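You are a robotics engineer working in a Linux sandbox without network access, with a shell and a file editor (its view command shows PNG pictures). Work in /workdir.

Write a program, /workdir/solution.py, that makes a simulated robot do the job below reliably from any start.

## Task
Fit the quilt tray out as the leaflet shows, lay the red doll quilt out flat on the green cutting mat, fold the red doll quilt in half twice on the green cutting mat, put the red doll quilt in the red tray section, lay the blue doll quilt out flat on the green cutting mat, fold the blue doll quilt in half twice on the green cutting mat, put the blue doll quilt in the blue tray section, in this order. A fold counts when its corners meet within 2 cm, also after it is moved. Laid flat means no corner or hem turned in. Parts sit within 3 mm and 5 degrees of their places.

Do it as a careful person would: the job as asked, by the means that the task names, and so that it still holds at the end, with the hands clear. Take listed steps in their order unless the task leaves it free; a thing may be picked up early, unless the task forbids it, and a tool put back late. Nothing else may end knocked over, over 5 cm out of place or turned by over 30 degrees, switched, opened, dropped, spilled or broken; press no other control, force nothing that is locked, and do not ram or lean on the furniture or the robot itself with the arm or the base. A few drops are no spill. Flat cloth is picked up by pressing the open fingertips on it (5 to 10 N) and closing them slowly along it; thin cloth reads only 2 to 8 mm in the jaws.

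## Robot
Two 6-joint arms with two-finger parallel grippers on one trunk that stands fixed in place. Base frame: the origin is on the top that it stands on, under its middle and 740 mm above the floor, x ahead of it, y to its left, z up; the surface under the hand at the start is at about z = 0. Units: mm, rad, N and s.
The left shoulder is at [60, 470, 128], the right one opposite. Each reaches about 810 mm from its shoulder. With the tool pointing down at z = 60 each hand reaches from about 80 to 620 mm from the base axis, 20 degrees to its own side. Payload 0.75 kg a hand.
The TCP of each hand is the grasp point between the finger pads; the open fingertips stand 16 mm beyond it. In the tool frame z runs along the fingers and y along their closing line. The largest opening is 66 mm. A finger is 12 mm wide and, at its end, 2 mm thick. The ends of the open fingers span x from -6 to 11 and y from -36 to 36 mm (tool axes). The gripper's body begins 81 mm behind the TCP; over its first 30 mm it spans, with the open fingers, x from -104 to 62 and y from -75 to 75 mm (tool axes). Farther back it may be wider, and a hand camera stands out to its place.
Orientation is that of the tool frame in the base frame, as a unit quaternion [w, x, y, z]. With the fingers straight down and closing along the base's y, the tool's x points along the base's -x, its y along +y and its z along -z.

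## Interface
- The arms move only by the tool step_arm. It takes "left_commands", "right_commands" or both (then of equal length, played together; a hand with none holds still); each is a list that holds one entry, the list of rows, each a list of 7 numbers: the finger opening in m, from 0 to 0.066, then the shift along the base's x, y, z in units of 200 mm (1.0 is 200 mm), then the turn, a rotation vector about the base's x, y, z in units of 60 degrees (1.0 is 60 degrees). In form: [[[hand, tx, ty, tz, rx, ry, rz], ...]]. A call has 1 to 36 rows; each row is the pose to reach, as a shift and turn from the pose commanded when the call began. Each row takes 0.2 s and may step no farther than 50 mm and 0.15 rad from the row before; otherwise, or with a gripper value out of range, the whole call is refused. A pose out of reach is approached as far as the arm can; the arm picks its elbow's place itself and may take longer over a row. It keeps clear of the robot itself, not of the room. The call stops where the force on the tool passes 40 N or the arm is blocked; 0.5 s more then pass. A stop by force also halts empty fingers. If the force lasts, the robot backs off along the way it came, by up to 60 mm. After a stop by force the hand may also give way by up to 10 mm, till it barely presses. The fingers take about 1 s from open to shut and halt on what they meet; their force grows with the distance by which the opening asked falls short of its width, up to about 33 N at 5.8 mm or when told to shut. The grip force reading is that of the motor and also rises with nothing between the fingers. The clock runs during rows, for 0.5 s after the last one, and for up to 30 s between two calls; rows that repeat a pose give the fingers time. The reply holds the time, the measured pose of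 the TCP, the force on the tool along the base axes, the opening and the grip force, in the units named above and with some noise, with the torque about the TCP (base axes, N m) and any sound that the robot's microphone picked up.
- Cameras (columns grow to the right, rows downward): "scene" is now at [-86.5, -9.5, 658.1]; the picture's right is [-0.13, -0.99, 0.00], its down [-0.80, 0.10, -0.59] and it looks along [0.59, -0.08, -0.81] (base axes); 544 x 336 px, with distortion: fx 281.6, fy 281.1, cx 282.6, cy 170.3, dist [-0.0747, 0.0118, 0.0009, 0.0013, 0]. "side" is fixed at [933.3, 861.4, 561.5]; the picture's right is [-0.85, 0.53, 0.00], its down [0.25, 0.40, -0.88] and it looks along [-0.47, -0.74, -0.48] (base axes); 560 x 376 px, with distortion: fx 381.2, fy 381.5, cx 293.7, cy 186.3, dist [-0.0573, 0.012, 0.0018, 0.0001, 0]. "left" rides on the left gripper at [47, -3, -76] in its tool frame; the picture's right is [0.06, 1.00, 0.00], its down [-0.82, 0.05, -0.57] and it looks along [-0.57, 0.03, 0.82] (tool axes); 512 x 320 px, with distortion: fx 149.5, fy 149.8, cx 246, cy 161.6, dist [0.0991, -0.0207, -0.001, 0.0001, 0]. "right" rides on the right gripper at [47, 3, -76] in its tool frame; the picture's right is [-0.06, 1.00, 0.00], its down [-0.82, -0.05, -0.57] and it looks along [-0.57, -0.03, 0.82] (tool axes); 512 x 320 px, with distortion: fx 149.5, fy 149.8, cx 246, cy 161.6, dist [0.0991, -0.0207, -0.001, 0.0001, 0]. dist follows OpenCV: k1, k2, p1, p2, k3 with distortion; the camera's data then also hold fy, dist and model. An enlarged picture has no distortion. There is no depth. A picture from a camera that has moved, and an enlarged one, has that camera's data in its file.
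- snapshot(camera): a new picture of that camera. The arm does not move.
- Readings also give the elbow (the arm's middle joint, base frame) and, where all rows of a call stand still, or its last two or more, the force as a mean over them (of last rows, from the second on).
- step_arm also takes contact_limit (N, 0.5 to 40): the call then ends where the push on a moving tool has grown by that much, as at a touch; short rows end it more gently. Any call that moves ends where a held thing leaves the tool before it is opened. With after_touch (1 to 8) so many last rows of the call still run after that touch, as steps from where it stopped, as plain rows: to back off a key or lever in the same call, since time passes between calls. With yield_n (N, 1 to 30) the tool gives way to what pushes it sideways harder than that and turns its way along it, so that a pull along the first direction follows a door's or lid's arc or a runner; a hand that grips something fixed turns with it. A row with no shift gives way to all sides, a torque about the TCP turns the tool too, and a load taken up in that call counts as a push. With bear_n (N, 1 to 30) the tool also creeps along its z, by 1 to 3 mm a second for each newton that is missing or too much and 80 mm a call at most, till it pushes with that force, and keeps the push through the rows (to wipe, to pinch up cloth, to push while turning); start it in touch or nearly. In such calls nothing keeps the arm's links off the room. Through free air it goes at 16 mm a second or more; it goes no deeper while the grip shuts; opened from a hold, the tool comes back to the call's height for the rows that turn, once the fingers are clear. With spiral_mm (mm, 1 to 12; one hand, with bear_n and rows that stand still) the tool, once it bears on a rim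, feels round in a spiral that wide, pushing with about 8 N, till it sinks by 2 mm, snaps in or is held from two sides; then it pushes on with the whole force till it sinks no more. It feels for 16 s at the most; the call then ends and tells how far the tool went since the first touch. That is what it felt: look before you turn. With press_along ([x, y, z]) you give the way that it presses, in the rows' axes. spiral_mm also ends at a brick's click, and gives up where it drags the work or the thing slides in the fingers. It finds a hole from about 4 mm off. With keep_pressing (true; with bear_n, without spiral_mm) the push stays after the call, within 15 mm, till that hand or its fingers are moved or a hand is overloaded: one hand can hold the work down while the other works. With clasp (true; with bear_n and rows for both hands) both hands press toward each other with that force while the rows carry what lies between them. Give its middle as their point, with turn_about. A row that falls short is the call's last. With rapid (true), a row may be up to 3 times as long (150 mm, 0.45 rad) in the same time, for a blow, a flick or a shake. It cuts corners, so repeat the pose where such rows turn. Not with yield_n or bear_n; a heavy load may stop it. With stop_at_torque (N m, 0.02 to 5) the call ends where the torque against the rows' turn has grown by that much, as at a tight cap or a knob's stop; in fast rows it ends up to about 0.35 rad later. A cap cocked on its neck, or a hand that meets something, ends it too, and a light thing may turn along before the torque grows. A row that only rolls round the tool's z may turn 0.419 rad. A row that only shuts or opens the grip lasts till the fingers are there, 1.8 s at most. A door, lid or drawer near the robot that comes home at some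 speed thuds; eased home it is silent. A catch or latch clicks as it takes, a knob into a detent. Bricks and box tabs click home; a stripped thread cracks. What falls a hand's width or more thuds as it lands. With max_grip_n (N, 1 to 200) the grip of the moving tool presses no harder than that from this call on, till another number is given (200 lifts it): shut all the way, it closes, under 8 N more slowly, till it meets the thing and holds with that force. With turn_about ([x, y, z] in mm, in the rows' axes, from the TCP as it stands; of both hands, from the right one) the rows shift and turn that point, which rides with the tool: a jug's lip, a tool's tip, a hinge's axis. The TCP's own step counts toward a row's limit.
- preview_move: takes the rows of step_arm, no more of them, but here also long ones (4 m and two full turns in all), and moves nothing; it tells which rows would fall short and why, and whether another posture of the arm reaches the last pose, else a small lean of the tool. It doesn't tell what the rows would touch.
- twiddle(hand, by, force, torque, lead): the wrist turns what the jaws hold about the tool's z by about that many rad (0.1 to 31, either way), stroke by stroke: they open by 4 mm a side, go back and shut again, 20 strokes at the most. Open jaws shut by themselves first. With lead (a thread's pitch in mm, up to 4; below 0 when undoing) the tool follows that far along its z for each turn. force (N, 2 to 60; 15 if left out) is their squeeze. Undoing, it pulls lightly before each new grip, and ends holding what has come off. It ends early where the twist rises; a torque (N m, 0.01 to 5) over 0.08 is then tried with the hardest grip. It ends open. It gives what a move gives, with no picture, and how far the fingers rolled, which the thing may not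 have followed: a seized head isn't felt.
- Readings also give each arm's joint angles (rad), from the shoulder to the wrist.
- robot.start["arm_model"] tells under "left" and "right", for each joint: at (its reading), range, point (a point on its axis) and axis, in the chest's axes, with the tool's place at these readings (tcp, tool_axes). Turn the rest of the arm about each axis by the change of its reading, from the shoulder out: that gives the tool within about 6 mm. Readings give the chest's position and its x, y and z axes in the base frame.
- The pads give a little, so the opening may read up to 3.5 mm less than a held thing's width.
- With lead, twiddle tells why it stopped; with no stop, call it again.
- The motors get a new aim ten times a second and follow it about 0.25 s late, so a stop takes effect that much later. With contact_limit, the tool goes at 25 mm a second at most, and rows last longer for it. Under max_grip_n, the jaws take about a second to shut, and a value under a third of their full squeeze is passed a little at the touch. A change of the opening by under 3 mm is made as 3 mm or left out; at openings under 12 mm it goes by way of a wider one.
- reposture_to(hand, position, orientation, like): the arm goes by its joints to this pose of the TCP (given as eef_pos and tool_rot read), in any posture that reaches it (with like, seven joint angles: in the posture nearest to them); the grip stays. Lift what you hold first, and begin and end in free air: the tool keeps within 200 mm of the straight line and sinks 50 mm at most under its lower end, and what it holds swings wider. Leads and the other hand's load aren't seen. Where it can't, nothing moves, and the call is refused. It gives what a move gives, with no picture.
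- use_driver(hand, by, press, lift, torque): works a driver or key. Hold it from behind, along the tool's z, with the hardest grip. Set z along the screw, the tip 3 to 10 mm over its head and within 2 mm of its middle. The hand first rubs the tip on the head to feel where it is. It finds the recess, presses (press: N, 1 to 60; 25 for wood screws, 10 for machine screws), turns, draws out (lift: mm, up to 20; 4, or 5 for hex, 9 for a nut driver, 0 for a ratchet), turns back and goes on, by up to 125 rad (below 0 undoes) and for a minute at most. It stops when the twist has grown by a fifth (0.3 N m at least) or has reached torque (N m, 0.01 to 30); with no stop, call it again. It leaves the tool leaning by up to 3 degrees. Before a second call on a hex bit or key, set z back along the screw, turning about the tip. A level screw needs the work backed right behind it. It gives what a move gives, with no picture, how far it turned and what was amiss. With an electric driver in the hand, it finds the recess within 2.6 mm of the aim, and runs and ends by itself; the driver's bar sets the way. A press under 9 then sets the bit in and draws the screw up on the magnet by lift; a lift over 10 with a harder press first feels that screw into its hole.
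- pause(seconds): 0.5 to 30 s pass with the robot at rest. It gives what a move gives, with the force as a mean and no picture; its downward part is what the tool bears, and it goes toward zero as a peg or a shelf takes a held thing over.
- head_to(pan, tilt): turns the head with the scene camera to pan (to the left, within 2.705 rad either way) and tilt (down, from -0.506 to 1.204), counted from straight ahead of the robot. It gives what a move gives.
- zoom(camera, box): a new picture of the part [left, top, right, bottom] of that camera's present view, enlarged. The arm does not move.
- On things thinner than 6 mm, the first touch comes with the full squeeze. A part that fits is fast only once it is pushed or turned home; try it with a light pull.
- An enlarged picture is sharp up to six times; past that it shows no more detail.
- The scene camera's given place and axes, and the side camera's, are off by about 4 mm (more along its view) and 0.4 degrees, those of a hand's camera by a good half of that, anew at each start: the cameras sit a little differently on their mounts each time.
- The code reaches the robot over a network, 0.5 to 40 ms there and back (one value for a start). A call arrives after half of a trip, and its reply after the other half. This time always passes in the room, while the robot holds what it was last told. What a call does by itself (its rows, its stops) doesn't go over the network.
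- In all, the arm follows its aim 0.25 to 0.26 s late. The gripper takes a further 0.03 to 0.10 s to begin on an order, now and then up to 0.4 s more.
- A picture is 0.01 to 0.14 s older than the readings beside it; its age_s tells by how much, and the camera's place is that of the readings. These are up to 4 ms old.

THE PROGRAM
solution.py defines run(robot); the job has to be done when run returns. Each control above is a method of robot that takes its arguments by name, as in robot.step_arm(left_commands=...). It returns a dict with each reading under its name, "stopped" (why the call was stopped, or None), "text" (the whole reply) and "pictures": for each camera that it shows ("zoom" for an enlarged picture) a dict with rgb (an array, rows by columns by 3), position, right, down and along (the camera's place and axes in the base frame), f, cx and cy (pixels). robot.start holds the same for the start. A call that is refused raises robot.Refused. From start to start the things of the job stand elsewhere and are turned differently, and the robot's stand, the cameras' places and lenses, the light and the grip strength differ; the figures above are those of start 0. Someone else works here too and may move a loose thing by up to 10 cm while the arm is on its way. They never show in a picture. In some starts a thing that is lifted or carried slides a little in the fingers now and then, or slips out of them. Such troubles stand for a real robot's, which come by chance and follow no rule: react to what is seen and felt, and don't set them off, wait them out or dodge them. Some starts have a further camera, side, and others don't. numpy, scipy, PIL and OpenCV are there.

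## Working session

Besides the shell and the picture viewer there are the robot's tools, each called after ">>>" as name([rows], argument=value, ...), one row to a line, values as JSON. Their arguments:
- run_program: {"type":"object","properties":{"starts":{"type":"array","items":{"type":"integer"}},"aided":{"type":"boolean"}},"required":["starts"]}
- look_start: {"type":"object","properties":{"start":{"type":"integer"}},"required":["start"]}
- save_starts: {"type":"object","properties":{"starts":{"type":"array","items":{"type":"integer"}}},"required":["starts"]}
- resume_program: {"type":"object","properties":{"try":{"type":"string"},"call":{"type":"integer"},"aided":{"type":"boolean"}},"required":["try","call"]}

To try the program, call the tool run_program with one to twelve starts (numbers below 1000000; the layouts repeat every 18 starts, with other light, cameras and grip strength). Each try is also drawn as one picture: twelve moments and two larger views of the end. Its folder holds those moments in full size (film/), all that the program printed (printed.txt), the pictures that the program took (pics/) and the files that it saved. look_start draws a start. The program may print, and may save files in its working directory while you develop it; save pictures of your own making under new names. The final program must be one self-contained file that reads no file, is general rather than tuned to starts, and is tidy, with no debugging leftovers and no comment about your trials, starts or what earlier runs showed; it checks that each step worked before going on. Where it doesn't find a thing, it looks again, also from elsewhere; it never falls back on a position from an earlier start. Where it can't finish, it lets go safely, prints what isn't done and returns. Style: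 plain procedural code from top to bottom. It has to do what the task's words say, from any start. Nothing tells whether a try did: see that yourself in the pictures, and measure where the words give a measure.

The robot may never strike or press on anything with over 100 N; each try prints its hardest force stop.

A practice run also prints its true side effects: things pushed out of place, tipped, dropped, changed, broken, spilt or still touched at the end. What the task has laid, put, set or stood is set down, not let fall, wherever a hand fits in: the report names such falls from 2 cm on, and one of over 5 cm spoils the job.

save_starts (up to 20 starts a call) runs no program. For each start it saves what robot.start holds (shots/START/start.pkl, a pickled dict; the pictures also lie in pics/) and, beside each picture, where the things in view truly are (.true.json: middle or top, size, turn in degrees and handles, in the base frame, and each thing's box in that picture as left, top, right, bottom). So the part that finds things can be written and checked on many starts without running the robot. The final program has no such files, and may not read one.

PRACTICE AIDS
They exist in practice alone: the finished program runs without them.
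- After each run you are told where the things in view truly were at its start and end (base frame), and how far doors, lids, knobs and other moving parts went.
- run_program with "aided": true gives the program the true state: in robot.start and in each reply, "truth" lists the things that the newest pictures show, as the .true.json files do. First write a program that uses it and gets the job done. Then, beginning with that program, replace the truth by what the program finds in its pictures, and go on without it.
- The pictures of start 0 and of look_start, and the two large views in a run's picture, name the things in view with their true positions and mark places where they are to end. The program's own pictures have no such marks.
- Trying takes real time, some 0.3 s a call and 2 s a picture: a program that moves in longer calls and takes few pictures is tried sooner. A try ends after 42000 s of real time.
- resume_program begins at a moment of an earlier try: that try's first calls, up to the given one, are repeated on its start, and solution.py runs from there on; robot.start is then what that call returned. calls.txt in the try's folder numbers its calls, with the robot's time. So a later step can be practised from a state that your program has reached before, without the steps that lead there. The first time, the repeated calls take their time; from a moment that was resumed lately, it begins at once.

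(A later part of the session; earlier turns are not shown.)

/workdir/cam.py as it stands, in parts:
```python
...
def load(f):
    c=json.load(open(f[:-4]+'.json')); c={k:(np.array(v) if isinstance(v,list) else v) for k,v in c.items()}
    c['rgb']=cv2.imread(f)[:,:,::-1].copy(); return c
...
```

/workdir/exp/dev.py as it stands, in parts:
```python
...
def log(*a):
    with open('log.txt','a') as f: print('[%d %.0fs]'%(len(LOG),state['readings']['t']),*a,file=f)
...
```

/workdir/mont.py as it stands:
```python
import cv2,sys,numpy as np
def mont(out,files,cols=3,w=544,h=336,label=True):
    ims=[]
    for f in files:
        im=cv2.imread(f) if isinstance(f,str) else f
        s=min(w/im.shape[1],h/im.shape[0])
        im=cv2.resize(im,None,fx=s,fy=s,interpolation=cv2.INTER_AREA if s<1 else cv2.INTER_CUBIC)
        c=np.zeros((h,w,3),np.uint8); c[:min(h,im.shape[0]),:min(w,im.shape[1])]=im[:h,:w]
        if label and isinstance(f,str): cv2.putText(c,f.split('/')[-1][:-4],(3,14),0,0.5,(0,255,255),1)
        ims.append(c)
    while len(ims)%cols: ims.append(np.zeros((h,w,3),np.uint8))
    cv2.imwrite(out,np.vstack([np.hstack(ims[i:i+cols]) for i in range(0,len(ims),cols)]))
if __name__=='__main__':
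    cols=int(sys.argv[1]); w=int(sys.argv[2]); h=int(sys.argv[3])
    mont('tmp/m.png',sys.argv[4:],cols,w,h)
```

```bash
cd /workdir; cat exp/dev.py; cat exp/devc.py; cat exp/k1.py; cat lib.py show.py; ls runs/056_start51 runs/056_start57
```

```text
# ---- dev hooks
import time, pickle
np.set_printoptions(precision=1,suppress=True,linewidth=200)
LOG=[]; CAMS=[]
def log(*a):
    with open('log.txt','a') as f: print('[%d %.0fs]'%(len(LOG),state['readings']['t']),*a,file=f)
def fmt(p): return '(%.1f %.1f %.1f | %.1f %.1f %.1f)'%(*p[:3],*np.degrees(p[3:]))
_call=call
def call(name,**kw):
    t=time.time(); r=_call(name,**kw)
    LOG.append(dict(name=name,kw=kw,wall=time.time()-t,r={k:v for k,v in r.items() if k!='pictures'}))
    return r
_move=move
def move(ways,**kw):
    r=_move(ways,**kw)
    for h,w in ways.items():
        g=np.atleast_2d(w)[-1]; log('  move',h,fmt(g),'err',fmt(where(h)-g),'F',state['readings'][h+'_wrist_force'],'gap',gap(h),(r or '')[:90])
    return r
_hold=hold_still
def hold_still(hands,rows=1,**kw):
    r=_hold(hands,rows,**kw)
    for h in hands: log('  hold',h,kw,fmt(where(h)),'F',state['readings'][h+'_wrist_force'],'gap',gap(h),state['readings'][h+'_gripper_force'],(r or '')[:90])
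    return r
def _keep(name,c):
    CAMS.append(dict(n=len(LOG),name=name,cam={k:v for k,v in c.items() if k!='rgb'},tools={h:true_tool(h) for h in HANDS},gap={h:gap(h) for h in HANDS},mat=state.get('mat'),truth=state['readings'].get('truth'),tag=state.get('tag')))
    log('  pic',len(CAMS)-1,name)
    return c
_snap,_zoom=snapshot,zoom
def snapshot(name): return _keep(name,_snap(name))
def zoom(name,points): return _keep(name,_zoom(name,points))
_corr=corrected
def corrected(name,camera): return camera if name=='side' else _corr(name,camera)
def side(points):
    if 'side' in state['robot'].start['pictures']:
        state['mounts']['side']=(state['robot'].start['pictures']['side'],None,None)
        v=state['mounts']['side'][0]; px=project(v,points); lo=np.clip(px.min(0),0,[500,330]); hi=np.clip(px.max(0),lo+40,[560,376])
        return _keep('side',call('zoom',camera='side',box=[int(x) for x in (*lo,*hi)])['pictures']['zoom'])
def truth(name): return [t for t in state['readings'].get('truth',[]) if t['name']==name]
def dump():
    pickle.dump(dict(log=LOG,cams=CAMS,state={k:v for k,v in state.items() if k not in('robot','readings','mounts')}),open('log.pkl','wb'))
def variant(n): return int(round(state['robot'].start['pictures']['scene']['f']*10))%n
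def guarded(fn):
    def run(robot):
        import traceback
        w=time.time(); begin(robot)
        try: fn()
        except Exception: log(traceback.format_exc()); print(traceback.format_exc()[-300:])
        dump(); print('wall %.0f sim %.0f'%(time.time()-w,state['readings']['t']))
    return run
def ffmt(f): return 'None' if f is None else '[%.1f %.1f %.1f | yaw %.1f tilt %.1f %.1f]'%(*f[:3,3],np.degrees(yaw_of(f)),*np.degrees(f[2,:2]))
_settle=settle
def settle(goals,**kw):
    n=len(LOG); _settle(goals,**kw)
    for h,g in goals.items(): log('  settle',h,len(LOG)-n,'calls',fmt(g),'err',fmt(where(h)-g))
_fit=fit_edges
def fit_edges(cams,shape,frame,*a,**kw):
    f,q=_fit(cams,shape,frame,*a,**kw); log('    fit r%.0f'%shape['radius'],len(cams),'q %.2f'%q,ffmt(f),'moved',fmt(twist_between(frame,f))); return f,q
def traced(name):
    fn=globals()[name]
    def g(*a,**kw):
        log(name,'...',*[x['name'] if isinstance(x,dict) and 'name' in x else x for x in a if isinstance(x,(str,float,int)) or (isinstance(x,dict) and 'name' in x)])
        r=fn(*a,**kw)
        log(name,'->',*[(ffmt(x) if getattr(x,'shape',0)==(4,4) else str(x)[:200] if not isinstance(x,(dict,list)) else type(x).__name__) for x in (r if isinstance(r,tuple) else (r,))]); return r
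    globals()[name]=g
for _n in ('find_part','take','line_up','push_home','part_at_seat','fit_part'): traced(_n)
def start_number():
    p=state['robot'].start['pictures']
    return {(281.6, 149.5): 0, (288.4, 149.5): 1, (272.3, 149.5): 2, (240.3, 149.5): 3, (292.6, 149.5): 4, (297.2, 149.5): 5, (305.5, 149.5): 6, (259.3, 149.5): 7, (284.0, 149.5): 8, (282.7, 149.5): 9, (308.4, 149.5): 10, (276.9, 149.5): 11, (253.9, 149.5): 12, (288.3, 149.5): 13, (265.3, 149.5): 14, (262.9, 149.5): 15, (299.9, 149.5): 16, (242.8, 149.5): 17}.get((round(p['scene']['f'],2),round(p['left']['f'],2)),-1)

# ---- cloth dev hooks
NAMES={'red':'red doll quilt','blue':'blue doll quilt'}
CAP=1050
def true_quilt(colour):
    q=truth(NAMES[colour]); m=truth('green cutting mat')
    if m: state['true mat']=np.array(m[0]['top'][:2],float)
    if not q or 'true mat' not in state: return None,None
    q=q[0]; C=np.array(q['own_corners'],float); C[:,:2]=turned(C[:,:2]-state['true mat'],state['mat'][2])+state['mat'][:2]
    return C,q
def tell(colour,tag):
    C,q=true_quilt(colour)
    if C is None: return
    if q['lies_open']<0.42 and np.ptp(C[:,:2],axis=0).max()<70:
        o=np.argsort(C[:,2]); d=C[o,:2]-C[o[0],:2]
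        log('TRUE',colour,tag,'pack at',C[o[0],:2].round(),'order',o,'d',d[1:].round().astype(int).tolist(),'z',C[o,2],'top',q['top_z'],'SPREAD %.0f'%max(np.linalg.norm(a-b) for a in d for b in d))
    else: log('TRUE',colour,tag,C.round().astype(int).tolist(),'open',q['lies_open'],'top',q['top_z'])
def note(kind,**kw):
    c=state.get('colour'); state.setdefault('events',[]).append(dict(kind=kind,k=len(CAMS)-1,t=state['readings']['t'],colour=c,C=true_quilt(c)[0] if c else None,tools={h:true_tool(h) for h in HANDS},gap={h:gap(h) for h in HANDS},**kw))
def noted(name,before=False):
    fn=globals()[name]
    def g(*a,**kw):
        log('>>',name)
        if before: note(name+'>',args=a)
        r=fn(*a,**kw); state['phase']=name; note(name,args=[x for x in a if not callable(x) and not (isinstance(x,dict) and 'rgb' in x) and np.size(x)<50],r=r if np.size(r)<50 else None); log('<<',name,np.round(r,1).tolist() if isinstance(r,np.ndarray) and r.size<10 else r if np.size(r)<10 else ''); return r
    globals()[name]=g
_qo=quilt_outline
def quilt_outline(colour,*a,**kw):
    state['colour']=colour; state['tag']=colour+' '+state.get('phase',''); o=_qo(colour,*a,**kw); tell(colour,state.get('phase',''))
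    CAMS[-1]['outline']=o; CAMS[-1]['C']=true_quilt(colour)[0]
    if o is not None: F=four_corners(o); log('SEEN',F.round().astype(int).tolist(),side_lengths(F).round(),'rough %.0f'%roughness(o,F))
    return o
_sq=seek_quilt
def seek_quilt(colour):
    if state['readings']['t']>CAP: raise Unfinished('dev cap')
    return _sq(colour)
_pinch=close_on
def close_on(grasps,*a,**kw):
    for c in CAMS[::-1]:
        if 'outline' in c: c['grasps']=[g[0] for g in grasps.values()]; break
    r=_pinch(grasps,*a,**kw); log('PINCH',{h:(fmt(g[0]),gap(h)) for h,g in grasps.items()}); return r
def stage(tag,hands=HANDS,pics=False):
    mid=np.mean([where(h) for h in hands],0); state['tag']=tag
    if 'truth' in state['readings']: zoom('scene',square_around(mid,190)); tell(state['colour'],tag)
    note(tag)
    if pics: side(square_around(mid,130,20))
def doing(name,short):
    fn=globals()[name]
    def g(*a,**kw):
        state['doing']=short; r=fn(*a,**kw); state['doing']=None; return r
    globals()[name]=g
doing('fold_by_hem','f1'); doing('fold_by_end','f2'); doing('clamp_open_end','cl'); doing('draw_into_section','pa')
_sa=shut_along
def shut_along(ways,o):
    if state.get('doing') and o[0]>60: stage(state['doing']+'in',list(ways))
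    _sa(ways,o)
    if state.get('doing'): stage(state['doing']+'shut',list(ways),state['doing']=='cl')
_lg=let_go
def let_go(hands,*a):
    if state.get('doing') in('f2','pa'): stage(state['doing']+'end',list(hands),True)
    _lg(hands,*a)
_rl=let_fall_toward
def let_fall_toward(a):
    stage('f1end',pics=True); _rl(a)
_mt=cv2.matchTemplate; QS=[]
def _match(*a):
    r=_mt(*a); QS.append(float(r.max())); return r
cv2.matchTemplate=_match
_fp=find_print
def find_print(*a):
    QS.clear(); r=_fp(*a); log('MATCH %.2f'%max(QS)); note('match',q=max(QS),r=r); return r
for _n in ('lay_by_hem','lay_by_corner','lay_flat','corner_print','lower_corners','fold_by_hem','corner_offset','folded_corners','slide','fold_by_end','fold_twice','clamp_open_end','lies_in_section','quilt_at_tray','put_away','quilt_has_moved'): noted(_n)
_pa=put_away
def put_away(colour):
    r=_pa(colour); tell(colour,'stowed'); dump(); return r
_run=run
def whole():
    global begin
    b,begin=begin,lambda r:None
    try: _run(state['robot'])
    finally: begin=b
run=guarded(whole)
# offline access to the sources
import glob,pickle,json,os,sys
for _f in sorted(glob.glob('/workdir/src/[0-8]*.py')): exec(compile(open(_f).read(),_f,'exec'))
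np.set_printoptions(precision=2,suppress=True,linewidth=200)
from mont import mont
def loadpic(f):
    c=json.load(open(f[:-4]+'.json')); c={k:(np.array(v) if isinstance(v,list) else v) for k,v in c.items()}
    c['rgb']=cv2.imread(f)[:,:,::-1].copy(); return c
def loadrun(run):
    D=pickle.load(open(run+'/log.pkl','rb'))
    F=[f for f in sorted(glob.glob(run+'/pics/*.png'),key=lambda f:int(os.path.basename(f).split('_')[0])) if '/000_' not in f]
    F=F[len(F)-len(D['cams']):]
    for f,c in zip(F,D['cams']): c['file']=f
    return D
def camof(c): return {**c['cam'],'rgb':cv2.imread(c['file'])[:,:,::-1].copy()}
# show.py run [names] [first last] : montage of a run's pictures, labelled by tag
import sys
from lib import *
run=sys.argv[1]; names=sys.argv[2].split(',') if len(sys.argv)>2 else None
lo,hi=(int(sys.argv[3]),int(sys.argv[4])) if len(sys.argv)>4 else (17,999)
cols=int(sys.argv[5]) if len(sys.argv)>5 else 4
D=loadrun(run); ims=[]
for k,c in enumerate(D['cams']):
    if lo<=k<=hi and (names is None or names==['all'] or c['name'] in names):
        im=cv2.imread(c['file']); cv2.putText(im,'%d %s'%(k,c['tag']),(4,22),0,0.8,(0,255,255),2); ims.append(im)
mont('tmp/m.png',ims,cols,1600//cols,int(1600//cols*0.68)); print(len(ims))
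runs/056_start51:
calls.txt
film
film.png
log.pkl
log.txt
pics
printed.txt
solution.py

runs/056_start57:
calls.txt
film
film.png
log.pkl
log.txt
pics
printed.txt
solution.py
```

```bash
cd /workdir; wc runs/056_start5[127]/log.txt; cut -c1-220 runs/056_start57/log.txt | head -150
```

```text
  4614  94548 456483 runs/056_start51/log.txt
   767  16151  77279 runs/056_start52/log.txt
  1120  23117 111117 runs/056_start57/log.txt
  6501 133816 644879 total
[1 2s]   move left (250.0 490.0 200.0 | 0.0 0.0 0.0) err (0.2 -0.6 3.7 | 0.2 0.7 0.0) F [5.0, 0.0, 2.5] gap 66.0 
[1 2s]   move right (250.0 -490.0 200.0 | 0.0 0.0 0.0) err (-1.6 -0.1 2.0 | 0.1 0.9 0.1) F [6.0, 0.5, 1.3] gap 66.0 
[2 2s]   pic 0 scene
[3 2s]   pic 1 scene
[4 5s]   move left (320.3 64.6 150.0 | -28.6 0.0 -0.0) err (0.1 1.5 -10.1 | -0.5 -0.8 1.0) F [-4.9, 9.5, -3.0] gap 66.0 
[5 5s]   pic 2 left
[6 8s]   move left (230.3 74.6 120.0 | 22.9 0.0 -0.0) err (0.0 1.1 1.5 | 0.4 0.9 1.3) F [4.6, -9.5, 1.1] gap 66.0 
[7 8s]   pic 3 left
[8 11s]   move left (260.3 -15.4 110.0 | -17.2 7.7 -18.5) err (-2.2 2.0 -2.6 | 0.0 -1.0 0.4) F [-3.7, 7.6, -1.7] gap 66.0 
[9 11s]   pic 4 left
[10 15s]   move left (400.3 54.6 110.0 | -85.9 0.7 -0.9) err (1.6 -1.4 -0.2 | 0.1 -2.2 0.1) F [-8.2, 11.9, -3.5] gap 66.0 
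[11 15s]   pic 5 left
[12 18s]   move left (420.3 34.6 120.0 | -45.8 11.0 -13.2) err (0.4 -0.4 -3.5 | -0.5 0.3 1.2) F [9.8, -10.0, 1.9] gap 66.0 
[13 18s]   pic 6 left
[14 20s]   move left (250.3 44.6 150.0 | -74.5 0.0 -0.0) err (-1.6 -2.6 5.3 | 0.2 -0.3 -0.7) F [4.4, -8.9, 0.0] gap 66.0 
[15 20s]   pic 7 left
[16 24s]   move left (250.0 490.0 200.0 | 0.0 0.0 0.0) err (-0.9 -0.6 6.3 | 0.1 0.7 0.4) F [-1.6, -1.1, -4.5] gap 66.0 
[17 27s]   move right (320.3 -175.4 150.0 | 28.6 0.0 0.0) err (5.1 -2.3 -4.4 | -0.2 -0.2 -0.5) F [-5.5, -5.3, -2.4] gap 66.0 
[18 27s]   pic 8 right
[19 29s]   move right (230.3 -185.4 120.0 | -22.9 0.0 0.0) err (-1.1 0.5 4.2 | 0.5 0.6 -0.8) F [4.3, 7.3, 0.6] gap 66.0 
[20 29s]   pic 9 right
[21 32s]   move right (260.3 -95.4 110.0 | 17.2 9.5 17.7) err (-0.6 -0.8 -4.3 | -0.6 -0.9 -0.3) F [-2.4, -4.6, 0.3] gap 66.0 
[22 32s]   pic 10 right
[23 36s]   move right (400.3 -165.4 110.0 | 85.9 0.0 0.0) err (-1.1 1.5 -0.4 | 0.5 -1.8 0.2) F [-6.3, -6.2, -1.7] gap 66.0 
[24 36s]   pic 11 right
[25 39s]   move right (420.3 -145.4 120.0 | 45.8 12.8 11.5) err (-0.1 -0.8 -3.3 | -0.0 0.2 -0.8) F [6.3, 5.8, -0.1] gap 66.0 
[26 39s]   pic 12 right
[27 41s]   move right (250.3 -155.4 150.0 | 74.5 0.0 0.0) err (2.4 0.3 5.2 | -0.4 0.1 0.8) F [4.2, 6.9, 0.9] gap 66.0 
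[28 41s]   pic 13 right
[29 44s]   move right (250.0 -490.0 200.0 | 0.0 0.0 0.0) err (-2.5 0.9 3.6 | 0.1 0.3 -0.5) F [-3.1, 0.2, -3.3] gap 66.0 
[30 44s]   pic 14 scene
[30 44s]     fit r229 1 q 0.17 [379.6 -55.4 -0.4 | yaw 0.0 tilt -0.1 0.0] moved (-0.7 -0.0 -0.4 | 0.0 0.1 0.0)
[31 44s]   pic 15 scene
[32 44s]   pic 16 scene
[32 44s]     fit r229 1 q 0.85 [373.8 -423.5 -0.1 | yaw -0.2 tilt 0.1 -0.0] moved (0.5 -0.1 -0.1 | -0.0 -0.1 -0.2)
[32 44s] fit_part ... divider
[32 44s] find_part ... divider
[33 44s]   pic 17 scene
[33 44s]     fit r97 1 q 0.70 [298.4 -251.6 7.3 | yaw 3.2 tilt 0.0 -0.1] moved (0.4 0.0 -0.7 | -0.1 -0.0 0.9)
[33 44s] find_part -> [298.4 -251.6 7.3 | yaw 3.2 tilt 0.0 -0.1]
[33 44s] take ... divider
[34 52s]   move right (298.4 -251.6 77.3 | 3.2 0.0 0.0) err (0.3 -0.4 -1.5 | -0.1 -0.0 -0.3) F [1.3, 0.3, 2.7] gap 30.0 
[35 52s]   pic 18 right
[35 52s]     fit r97 1 q 0.78 [298.1 -251.5 7.6 | yaw 3.3 tilt 0.4 -0.1] moved (-0.3 0.2 0.3 | 0.0 -0.4 0.1)
[37 58s]   settle right 2 calls (298.1 -251.5 71.6 | 3.3 0.0 0.0) err (0.2 -0.1 0.3 | 0.2 0.0 -0.3)
[38 60s]   move right (298.1 -251.5 27.6 | 3.3 0.0 0.0) err (-1.7 0.1 -0.6 | -0.1 -0.1 0.0) F [0.1, 1.0, 2.8] gap 30.0 
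[39 62s]   hold right {} (296.4 -251.5 26.5 | 3.4 -0.3 0.2) F [-0.8, -0.1, 4.5] gap 10.9 27.0 
[39 62s] take -> [-1.7 -0.0 18.9 | yaw 180.0 tilt -0.7 0.0]
[39 62s] line_up ... divider 0
[40 66s]   move right (333.7 -423.1 88.6 | 89.8 0.1 3.0) err (0.5 2.6 4.5 | -0.2 -1.4 0.9) F [-0.2, -0.2, 2.4] gap 10.9 
[41 66s]   pic 19 scene
[41 66s]     fit r229 1 q 0.78 [373.7 -423.7 -0.1 | yaw -0.2 tilt 0.1 -0.0] moved (-0.1 -0.1 -0.0 | 0.0 -0.0 -0.0)
[42 66s]   pic 20 right
[42 66s]     fit r229 1 q 0.77 [373.0 -424.0 0.5 | yaw -0.2 tilt -0.0 -0.1] moved (-0.6 -0.3 0.6 | -0.1 0.1 0.0)
[43 66s]   pic 21 scene
[44 66s]   pic 22 right
[44 66s]     fit r97 2 q 0.74 [333.9 -418.7 75.1 | yaw 89.5 tilt 4.0 0.9] moved (-1.2 -0.1 0.9 | -0.5 0.6 0.0)
[45 67s]   move right (373.1 -422.5 82.4 | 89.8 -0.4 3.5) err (-1.6 0.3 -5.2 | 0.0 -0.7 -0.2) F [-6.1, -0.9, -1.0] gap 10.9 
[47 73s]   settle right 3 calls (373.1 -422.5 82.4 | 89.8 -0.4 3.5) err (0.3 -0.2 -0.2 | -0.3 0.2 0.1)
[48 73s]   pic 23 scene
[48 73s]     fit r229 1 q 0.78 [373.5 -423.6 0.2 | yaw -0.3 tilt 0.1 -0.1] moved (0.5 0.4 -0.2 | 0.0 -0.1 -0.1)
[49 73s]   pic 24 right
[49 73s]     fit r229 1 q 0.89 [372.2 -423.9 0.4 | yaw -0.3 tilt -0.0 -0.2] moved (-0.7 -0.1 -0.3 | -0.1 0.0 -0.1)
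[50 73s]   pic 25 scene
[51 73s]   pic 26 right
[51 73s]     fit r97 2 q 0.74 [372.8 -421.0 63.1 | yaw 89.6 tilt 3.7 -0.1] moved (-0.1 0.6 -1.2 | 0.1 0.1 0.1)
[51 73s] line_up -> [-0.4 0.6 19.2 | yaw 179.9 tilt -0.1 0.4]
[51 73s] push_home ... divider 0
[52 78s]   move right (372.9 -425.1 60.6 | 89.6 -0.4 -0.3) err (-0.7 -1.2 0.1 | -0.2 0.0 -0.3) F [-0.2, -1.0, 2.7] gap 10.9 
[53 81s]   move right (372.2 -426.3 23.6 | 89.4 -0.4 -0.6) err (0.7 1.1 2.0 | 0.1 0.3 -0.1) F [3.2, -0.1, 3.3] gap 10.9 
[54 82s]   hold right {'bear_n': 8} (373.1 -425.1 24.2 | 89.7 -0.1 -0.5) F [-3.5, -0.6, 23.1] gap 10.9 26.6 
[54 82s] push_home -> True
[55 83s]   hold right {} (371.4 -425.4 19.0 | 89.7 -0.4 -0.6) F [1.2, 0.6, 3.1] gap 34.0 0.1 
[56 85s]   move right (371.4 -425.4 104.0 | 89.7 -0.4 -0.6) err (0.7 1.1 0.4 | 0.2 0.4 0.3) F [1.4, -0.3, -5.1] gap 34.0 
[56 85s] part_at_seat ... divider
[57 85s]   pic 27 scene
[57 85s]     fit r229 1 q 0.67 [373.3 -423.6 0.0 | yaw -0.3 tilt 0.1 -0.1] moved (1.1 0.4 -0.4 | 0.1 -0.1 0.0)
[58 85s]   pic 28 right
[58 85s]     fit r229 1 q 0.55 [372.8 -424.1 0.6 | yaw -0.4 tilt -0.0 -0.3] moved (0.8 -0.1 0.4 | -0.0 0.0 -0.1)
[59 85s]   pic 29 scene
[60 85s]   pic 30 right
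[60 85s]     fit r97 2 q 0.76 [372.5 -424.1 6.4 | yaw 89.6 tilt -0.2 0.0] moved (-0.1 0.3 -0.3 | -0.0 -0.1 -0.0)
[60 85s]     fit r97 2 q 0.37 [372.8 -424.4 10.2 | yaw 89.7 tilt -0.3 -0.3] moved (-0.4 -0.0 -1.4 | -0.3 0.0 0.1)
[60 85s]     fit r97 2 q 0.29 [372.5 -424.2 16.8 | yaw 89.7 tilt -0.1 0.2] moved (-0.2 0.3 0.2 | 0.2 -0.2 0.1)
[60 85s]     fit r97 2 q 0.26 [372.0 -419.5 12.5 | yaw 89.4 tilt 14.9 0.7] moved (0.5 0.8 -0.3 | 0.6 0.7 -0.2)
[60 85s]     fit r97 2 q 0.37 [371.6 -428.7 12.8 | yaw 90.0 tilt -16.6 1.2] moved (-0.7 1.1 -0.1 | 1.1 0.5 0.4)
[60 85s] part_at_seat -> [372.5 -424.1 6.4 | yaw 89.6 tilt -0.2 0.0] True
[60 85s] fit_part -> None
[60 85s] fit_part ... cedar block 60.0
[60 85s] find_part ... cedar block
[61 85s]   pic 31 scene
[61 85s]     fit r26 1 q 0.83 [429.2 -244.5 6.9 | yaw 92.7 tilt -0.1 0.0] moved (-1.2 -0.2 -1.1 | 0.0 0.1 3.3)
[61 85s] find_part -> [429.2 -244.5 6.9 | yaw 92.7 tilt -0.1 0.0]
[61 85s] take ... cedar block
[62 88s]   move right (429.2 -244.5 52.9 | 92.7 0.0 0.0) err (1.1 -0.8 -3.0 | -0.3 -0.0 -0.2) F [0.7, 0.0, 3.1] gap 50.2 
[63 88s]   pic 32 right
[63 88s]     fit r26 1 q 0.63 [427.5 -243.9 7.2 | yaw 93.4 tilt -0.1 -0.0] moved (0.7 1.6 0.2 | -0.0 -0.0 0.7)
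[65 94s]   settle right 2 calls (427.5 -243.9 47.2 | 93.4 0.0 0.0) err (0.2 -0.8 -0.9 | 0.2 -0.3 -0.2)
[66 96s]   move right (427.5 -243.9 16.2 | 93.4 -0.0 0.0) err (-0.7 0.7 0.4 | -0.3 -0.2 -0.2) F [0.3, -0.1, 2.0] gap 50.2 
[67 97s]   hold right {} (427.0 -243.0 16.4 | 93.1 -0.1 -0.1) F [3.0, 1.3, 6.6] gap 31.4 27.3 
[67 97s] take -> [0.9 -0.0 9.2 | yaw 180.0 tilt -0.1 0.0]
[67 97s] line_up ... cedar block 60.0 0
[68 100s]   move right (372.9 -359.4 85.9 | 89.6 0.1 13.5) err (1.7 0.4 3.3 | -0.2 0.3 0.5) F [7.8, 2.2, -1.1] gap 31.4 
[69 100s]   pic 33 scene
[69 100s]     fit r229 1 q 0.69 [373.3 -423.8 -0.0 | yaw -0.3 tilt 0.0 -0.2] moved (0.5 0.3 -0.7 | 0.1 -0.1 0.1)
[70 100s]   pic 34 right
[70 100s]     fit r229 1 q 0.69 [372.9 -424.2 1.0 | yaw -0.2 tilt 0.0 -0.4] moved (0.2 0.1 0.4 | -0.0 -0.1 0.2)
[71 100s]   pic 35 scene
[72 100s]   pic 36 right
[72 100s]     fit r26 2 q 0.66 [374.4 -358.6 81.8 | yaw 89.9 tilt 14.1 -0.6] moved (-0.5 0.3 1.9 | -0.3 -0.1 0.4)
[72 100s]     fit r97 2 q 0.61 [372.8 -423.9 7.0 | yaw 89.8 tilt -0.2 -0.4] moved (0.4 -0.2 0.1 | -0.4 0.0 -0.0)
[74 106s]   settle right 2 calls (372.8 -358.2 78.5 | 89.4 0.2 13.3) err (0.2 -0.4 -0.7 | -0.2 -0.2 0.0)
[75 106s]   pic 37 scene
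[75 106s]     fit r229 1 q 0.69 [373.3 -423.8 -0.0 | yaw -0.3 tilt 0.0 -0.2] moved (0.3 0.5 -1.0 | 0.2 -0.0 -0.1)
[76 106s]   pic 38 right
[76 106s]     fit r229 1 q 0.58 [372.2 -424.4 1.0 | yaw -0.2 tilt -0.1 -0.4] moved (-0.7 -0.1 -0.0 | -0.0 0.1 -0.0)
[77 106s]   pic 39 scene
[78 106s]   pic 40 right
[78 106s]     fit r26 2 q 0.54 [372.6 -358.9 69.3 | yaw 89.7 tilt 12.8 -0.3] moved (-0.9 0.2 -1.0 | -0.1 0.6 0.1)
[78 106s]     fit r26 2 q 0.17 [372.6 -362.8 68.0 | yaw 89.6 tilt 14.0 -0.2] moved (1.1 0.2 -1.3 | -0.1 -0.6 -0.0)
[78 106s]     fit r26 2 q 0.18 [372.8 -351.1 70.9 | yaw 89.6 tilt 13.4 -0.3] moved (1.1 0.1 -1.3 | -0.1 -0.0 -0.0)
[78 106s]     fit r26 2 q 0.55 [372.8 -359.1 69.1 | yaw 89.7 tilt 12.4 -0.4] moved (-1.2 0.0 3.9 | -0.2 1.0 0.1)
[78 106s]     fit r97 2 q 0.65 [372.2 -424.5 6.4 | yaw 89.7 tilt -0.3 0.1] moved (-0.5 -0.1 -0.7 | 0.4 0.0 -0.1)
[81 114s]   settle right 3 calls (373.1 -358.0 79.1 | 89.2 -0.5 14.2) err (-0.7 0.4 -0.3 | 0.1 0.0 -0.0)
[82 114s]   pic 41 scene
[82 114s]     fit r229 1 q 0.69 [373.2 -423.6 0.0 | yaw -0.3 tilt -0.0 -0.2] moved (1.0 0.8 -0.9 | 0.2 -0.1 -0.1)
[83 114s]   pic 42 right
[83 114s]     fit r229 1 q 0.63 [372.2 -424.2 0.8 | yaw -0.3 tilt -0.1 -0.4] moved (0.0 -0.0 -0.2 | -0.0 0.0 0.0)
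[84 114s]   pic 43 scene
[85 114s]   pic 44 right
[85 114s]     fit r26 2 q 0.59 [371.7 -357.5 70.3 | yaw 89.9 tilt 13.7 -0.1] moved (0.5 0.2 0.2 | -0.0 -0.4 0.1)
[85 114s]     fit r97 2 q 0.66 [372.1 -424.5 6.2 | yaw 89.7 tilt -0.3 0.1] moved (-0.2 0.1 -0.0 | 0.0 0.0 0.1)
[86 118s]   settle right 1 calls (373.2 -358.3 78.6 | 89.1 -0.6 13.8) err (0.1 -0.4 0.4 | 0.2 -0.3 0.0)
[87 118s]   pic 45 scene
[87 118s]     fit r229 1 q 0.69 [373.2 -423.6 0.0 | yaw -0.3 tilt -0.0 -0.2] moved (1.0 0.6 -0.8 | 0.2 -0.1 -0.1)
[88 118s]   pic 46 right
[88 118s]     fit r229 1 q 0.61 [372.4 -424.3 0.9 | yaw -0.2 tilt -0.1 -0.4] moved (0.3 -0.2 0.1 | -0.0 -0.0 0.0)
[89 118s]   pic 47 scene
[90 118s]   pic 48 right
[90 118s]     fit r26 2 q 0.63 [372.5 -359.0 71.3 | yaw 89.9 tilt 13.6 0.2] moved (-0.1 0.1 0.7 | -0.1 -0.3 0.1)
[90 118s]     fit r97 2 q 0.62 [372.5 -424.5 6.6 | yaw 89.8 tilt -0.3 -0.2] moved (0.1 -0.1 0.3 | -0.3 -0.0 0.0)
[90 118s] line_up -> [2.1 0.6 7.5 | yaw 179.3 tilt 0.1 0.6]
[90 118s] push_home ... cedar block 60.0 0
[91 124s]   move right (373.3 -363.2 48.7 | 89.0 -0.4 -0.3) err (-0.8 -0.7 0.6 | 0.3 -0.2 -0.3) F [-5.5, -2.6, -0.3] gap 31.4 
[92 125s]   move right (372.6 -363.9 43.7 | 89.3 -0.6 -0.6) err (0.5 0.6 3.2 | -0.1 0.3 0.1) F [-0.2, -0.9, 0.1] gap 31.4 stopped in row 3 (right hand): the force on the tool changed by as much as was asked; the 
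[93 126s]   hold right {'bear_n': 8} (373.7 -363.4 46.6 | 89.1 -0.2 -0.5) F [-3.9, -1.1, 16.4] gap 31.4 27.2 
[93 126s] push_home -> True
[94 127s]   hold right {} (372.8 -363.8 41.6 | 89.0 -0.5 -0.6) F [0.0, 0.6, 3.4] gap 54.1 0.0 
[95 129s]   move right (372.8 -363.8 104.0 | 89.0 -0.5 -0.6) err (1.6 2.1 3.4 | 0.4 0.2 0.5) F [3.6, 2.2, -2.1] gap 54.1 
[95 129s] part_at_seat ... cedar block 60.0
```

```bash
cd /workdir; for s in 57; do grep -nE "^\[[0-9]+ [0-9]+s\] (fit_part|find_part|take|line_up|push_home|part_at_seat)" runs/056_start$s/log.txt | cut -c1-160 | tail -n +24; done; cat runs/056_start57/printed.txt
```

```text
164:[99 129s] fit_part -> None
165:[99 129s] fit_part ... cedar block -60.0
166:[99 129s] find_part ... cedar block
170:[100 129s] find_part -> [548.1 -237.1 8.4 | yaw 93.3 tilt -0.0 -0.2]
171:[100 129s] take ... cedar block
178:[106 142s] take -> [1.0 -0.0 7.9 | yaw 180.0 tilt 0.2 0.0]
179:[106 142s] line_up ... cedar block -60.0 0
198:[118 154s] line_up -> [1.8 0.9 5.9 | yaw 179.6 tilt 0.1 0.3]
199:[118 154s] push_home ... cedar block -60.0 0
203:[121 163s] push_home -> True
206:[123 166s] part_at_seat ... cedar block -60.0
219:[127 166s] part_at_seat -> [372.4 -486.8 38.8 | yaw 90.3 tilt -0.1 -0.3] True
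220:[127 166s] fit_part -> None
221:[127 166s] fit_part ... lavender block 0.0
222:[127 166s] find_part ... lavender block
225:[128 166s] find_part -> [488.4 -240.8 7.5 | yaw 93.5 tilt -0.1 0.0]
226:[128 166s] take ... lavender block
233:[134 178s] take -> [-0.8 -0.0 8.6 | yaw 180.0 tilt -0.1 0.0]
234:[134 178s] line_up ... lavender block 0.0 0
447:[156 201s] line_up -> [4.6 -1.9 9.7 | yaw 179.7 tilt -0.6 -0.1]
448:[156 201s] push_home ... lavender block 0.0 0
451:[158 210s] push_home -> False
452:[158 210s] line_up ... lavender block 0.0 1.5
558:[168 218s] line_up -> [1.3 -2.4 7.5 | yaw 179.6 tilt -16.2 0.1]
559:[168 218s] push_home ... lavender block 0.0 1.5
562:[170 227s] push_home -> False
563:[170 227s] line_up ... lavender block 0.0 -1.5
832:[203 267s] line_up -> [1.6 -4.1 4.7 | yaw 179.3 tilt -14.2 0.1]
833:[203 267s] push_home ... lavender block 0.0 -1.5
839:[208 280s] push_home -> False
840:[208 280s] line_up ... lavender block 0.0 0
1065:[244 327s] line_up -> [-1.3 -4.9 5.8 | yaw 179.1 tilt -18.2 0.2]
1066:[244 327s] push_home ... lavender block 0.0 0
1069:[246 335s] push_home -> False
1075:[251 345s] take ... lavender block
1079:[253 347s] take -> None
1081:[254 351s] find_part ... lavender block
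1084:[255 351s] find_part -> [330.3 -151.5 7.6 | yaw 88.9 tilt -0.0 0.0]
1085:[255 351s] take ... lavender block
1089:[257 355s] take -> None
1091:[258 359s] find_part ... lavender block
1094:[259 359s] find_part -> [419.4 -178.3 7.8 | yaw 95.9 tilt 0.0 0.0]
1095:[259 359s] take ... lavender block
1099:[261 364s] take -> None
1101:[262 368s] find_part ... lavender block
1104:[263 368s] find_part -> [419.4 -178.3 7.8 | yaw 95.8 tilt 0.0 0.0]
1105:[263 368s] take ... lavender block
1109:[265 373s] take -> None
1111:[266 377s] find_part ... lavender block
1114:[267 377s] find_part -> [419.4 -178.2 7.8 | yaw 95.7 tilt 0.0 0.0]
1115:[267 377s] take ... lavender block
1119:[269 382s] take -> None
Stopped: the lavender block could not be fitted. Not done: fit out the tray; fold and put away the red quilt; fold and put away the blue quilt.
wall 1417 sim 386
```

```bash
cd /workdir; for s in 51; do grep -nE "^\[[0-9]+ [0-9]+s\] (fit_part|find_part ->|take ->|line_up ->|push_home ->|part_at_seat ->)" runs/056_start$s/log.txt | cut -c1-160 | head -70; done; cat runs/056_start51/printed.txt; python3 -c "
from lib import *
for s in range(47,59):
    D=pickle.load(open('runs/056_start%d/log.pkl'%s,'rb')); print(s,D['state']['fingers'])
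"
```

```text
36:[32 44s] fit_part ... divider
40:[33 44s] find_part -> [298.5 -243.8 7.4 | yaw 5.7 tilt 0.0 -0.1]
48:[38 58s] take -> [-0.7 -0.0 19.6 | yaw 180.0 tilt -0.6 0.0]
78:[56 75s] line_up -> [0.5 0.9 28.9 | yaw -179.9 tilt 0.6 -0.1]
85:[61 88s] push_home -> False
120:[80 106s] line_up -> [-4.1 0.7 28.5 | yaw -179.6 tilt -7.8 -0.2]
127:[85 119s] push_home -> False
182:[104 138s] line_up -> [-11.0 0.7 25.1 | yaw -179.7 tilt -20.4 -0.4]
187:[107 148s] push_home -> True
202:[113 152s] part_at_seat -> [375.1 -414.5 2.4 | yaw 89.8 tilt -0.0 0.1] True
203:[113 152s] fit_part -> None
204:[113 152s] fit_part ... cedar block 60.0
208:[114 152s] find_part -> [428.8 -231.2 6.9 | yaw 95.3 tilt -0.1 0.0]
216:[120 164s] take -> [-1.0 0.0 10.4 | yaw 180.0 tilt -0.1 0.0]
324:[132 176s] line_up -> [3.3 -0.8 17.9 | yaw -179.7 tilt -1.1 -0.1]
331:[137 190s] push_home -> False
492:[153 204s] line_up -> [1.5 1.2 16.6 | yaw 179.9 tilt -0.3 0.3]
496:[155 213s] push_home -> False
709:[178 238s] line_up -> [-3.5 2.0 13.4 | yaw 179.4 tilt -15.6 0.3]
714:[181 248s] push_home -> True
730:[187 251s] part_at_seat -> [377.0 -356.8 33.6 | yaw 89.6 tilt -0.1 0.2] True
731:[187 251s] fit_part -> None
732:[187 251s] fit_part ... cedar block -60.0
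736:[188 251s] find_part -> [548.4 -218.6 7.0 | yaw 96.4 tilt -0.1 -0.1]
744:[194 263s] take -> [0.6 -0.0 11.2 | yaw 180.0 tilt 0.2 0.0]
905:[213 287s] line_up -> [7.5 1.8 20.1 | yaw -180.0 tilt -0.4 0.0]
912:[218 300s] push_home -> False
1082:[240 314s] line_up -> [0.1 1.7 17.6 | yaw 179.6 tilt -21.3 0.6]
1089:[245 329s] push_home -> False
1203:[261 340s] line_up -> [0.1 1.7 17.6 | yaw 179.6 tilt -21.3 0.6]
1207:[263 350s] push_home -> False
1321:[279 362s] line_up -> [0.1 1.7 17.6 | yaw 179.6 tilt -21.3 0.6]
1325:[281 372s] push_home -> False
1338:[292 393s] take -> [-0.9 -0.0 8.2 | yaw 180.0 tilt 0.1 0.0]
1452:[308 407s] line_up -> [-2.5 -0.8 19.3 | yaw 179.4 tilt -0.6 0.1]
1459:[313 421s] push_home -> False
1626:[336 444s] line_up -> [-2.5 -0.8 19.3 | yaw 179.4 tilt -0.6 0.1]
1633:[341 458s] push_home -> False
1744:[355 469s] line_up -> [-2.5 -0.8 19.3 | yaw 179.4 tilt -0.6 0.1]
1751:[360 483s] push_home -> False
1865:[375 492s] line_up -> [-2.5 -0.8 19.3 | yaw 179.4 tilt -0.6 0.1]
1872:[380 507s] push_home -> False
1885:[390 524s] take -> [-2.0 0.0 7.5 | yaw 180.0 tilt -0.3 0.0]
2052:[413 549s] line_up -> [-3.9 1.5 15.5 | yaw -179.9 tilt -1.3 -0.1]
2059:[418 563s] push_home -> False
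2173:[434 574s] line_up -> [-3.9 1.5 15.5 | yaw -179.9 tilt -1.3 -0.1]
2180:[439 588s] push_home -> False
2403:[471 622s] line_up -> [-3.9 1.5 15.5 | yaw -179.9 tilt -1.3 -0.1]
2410:[476 635s] push_home -> False
2521:[490 647s] line_up -> [-3.9 1.5 15.5 | yaw -179.9 tilt -1.3 -0.1]
2528:[495 660s] push_home -> False
2541:[506 681s] take -> [-1.0 -0.0 10.0 | yaw 180.0 tilt 0.3 0.0]
2652:[519 692s] line_up -> [6.0 1.1 20.7 | yaw 179.8 tilt 3.3 0.0]
2659:[524 706s] push_home -> False
2930:[559 751s] line_up -> [-2.1 -1.3 17.4 | yaw 179.9 tilt -17.3 0.5]
2934:[561 758s] push_home -> False
3112:[598 797s] line_up -> [-4.8 0.8 7.8 | yaw 179.6 tilt -26.8 0.7]
3116:[600 802s] push_home -> False
3246:[620 822s] line_up -> [-8.2 2.5 5.9 | yaw 179.8 tilt -32.3 0.4]
3253:[625 836s] push_home -> True
3269:[631 839s] part_at_seat -> [379.4 -481.2 32.8 | yaw 89.7 tilt 0.3 -0.5] True
3270:[631 839s] fit_part -> None
3271:[631 839s] fit_part ... lavender block 0.0
3275:[632 839s] find_part -> [487.8 -224.8 7.4 | yaw 95.5 tilt -0.1 0.1]
3283:[638 851s] take -> [0.1 -0.0 10.9 | yaw 180.0 tilt 0.2 0.0]
3566:[683 904s] line_up -> [5.6 -0.6 15.9 | yaw -179.6 tilt -0.1 -0.2]
3570:[685 908s] push_home -> False
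3852:[729 958s] line_up -> [5.6 -0.6 15.9 | yaw -179.6 tilt -0.1 -0.2]
3856:[731 961s] push_home -> False
3883:[746 961s] line_up -> [5.6 -0.6 15.9 | yaw -179.6 tilt -0.1 -0.2]
Stopped: the lavender block could not be fitted. Not done: fit out the tray; fold and put away the red quilt; fold and put away the blue quilt.
wall 4670 sim 1230
47 {'left': array([-2.09,  0.74,  0.11]), 'right': array([ 2.62, -1.28, -1.9 ])}
48 {'left': array([-1.62, -0.85,  2.81]), 'right': array([ 0.76,  0.87, -3.88])}
49 {'left': array([ 1.39, -1.08, -4.99]), 'right': array([ 0.42, -2.48,  2.75])}
50 {'left': array([ 1.8 , -4.02, -2.19]), 'right': array([0.43, 1.71, 1.07])}
51 {'left': array([ 1.8 , -1.99, -0.83]), 'right': array([-3.18, -0.23, -1.17])}
52 {'left': array([-2.45,  1.34,  0.71]), 'right': array([ 1.5 , -0.65, -2.63])}
53 {'left': array([-0.8 , -1.28,  0.89]), 'right': array([-0.28,  1.98, -2.67])}
54 {'left': array([-1.24,  2.17, -4.51]), 'right': array([-0.15,  0.24,  3.56])}
55 {'left': array([0.98, 0.15, 0.72]), 'right': array([-0.03,  0.08, -0.04])}
56 {'left': array([ 0.73, -0.79,  1.  ]), 'right': array([ 1.94, -0.49,  0.34])}
57 {'left': array([ 1.52,  2.56, -1.62]), 'right': array([ 1.18, -0.44, -1.22])}
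58 {'left': array([-4.47,  1.99,  4.01]), 'right': array([ 1.48, -0.58, -1.86])}
```

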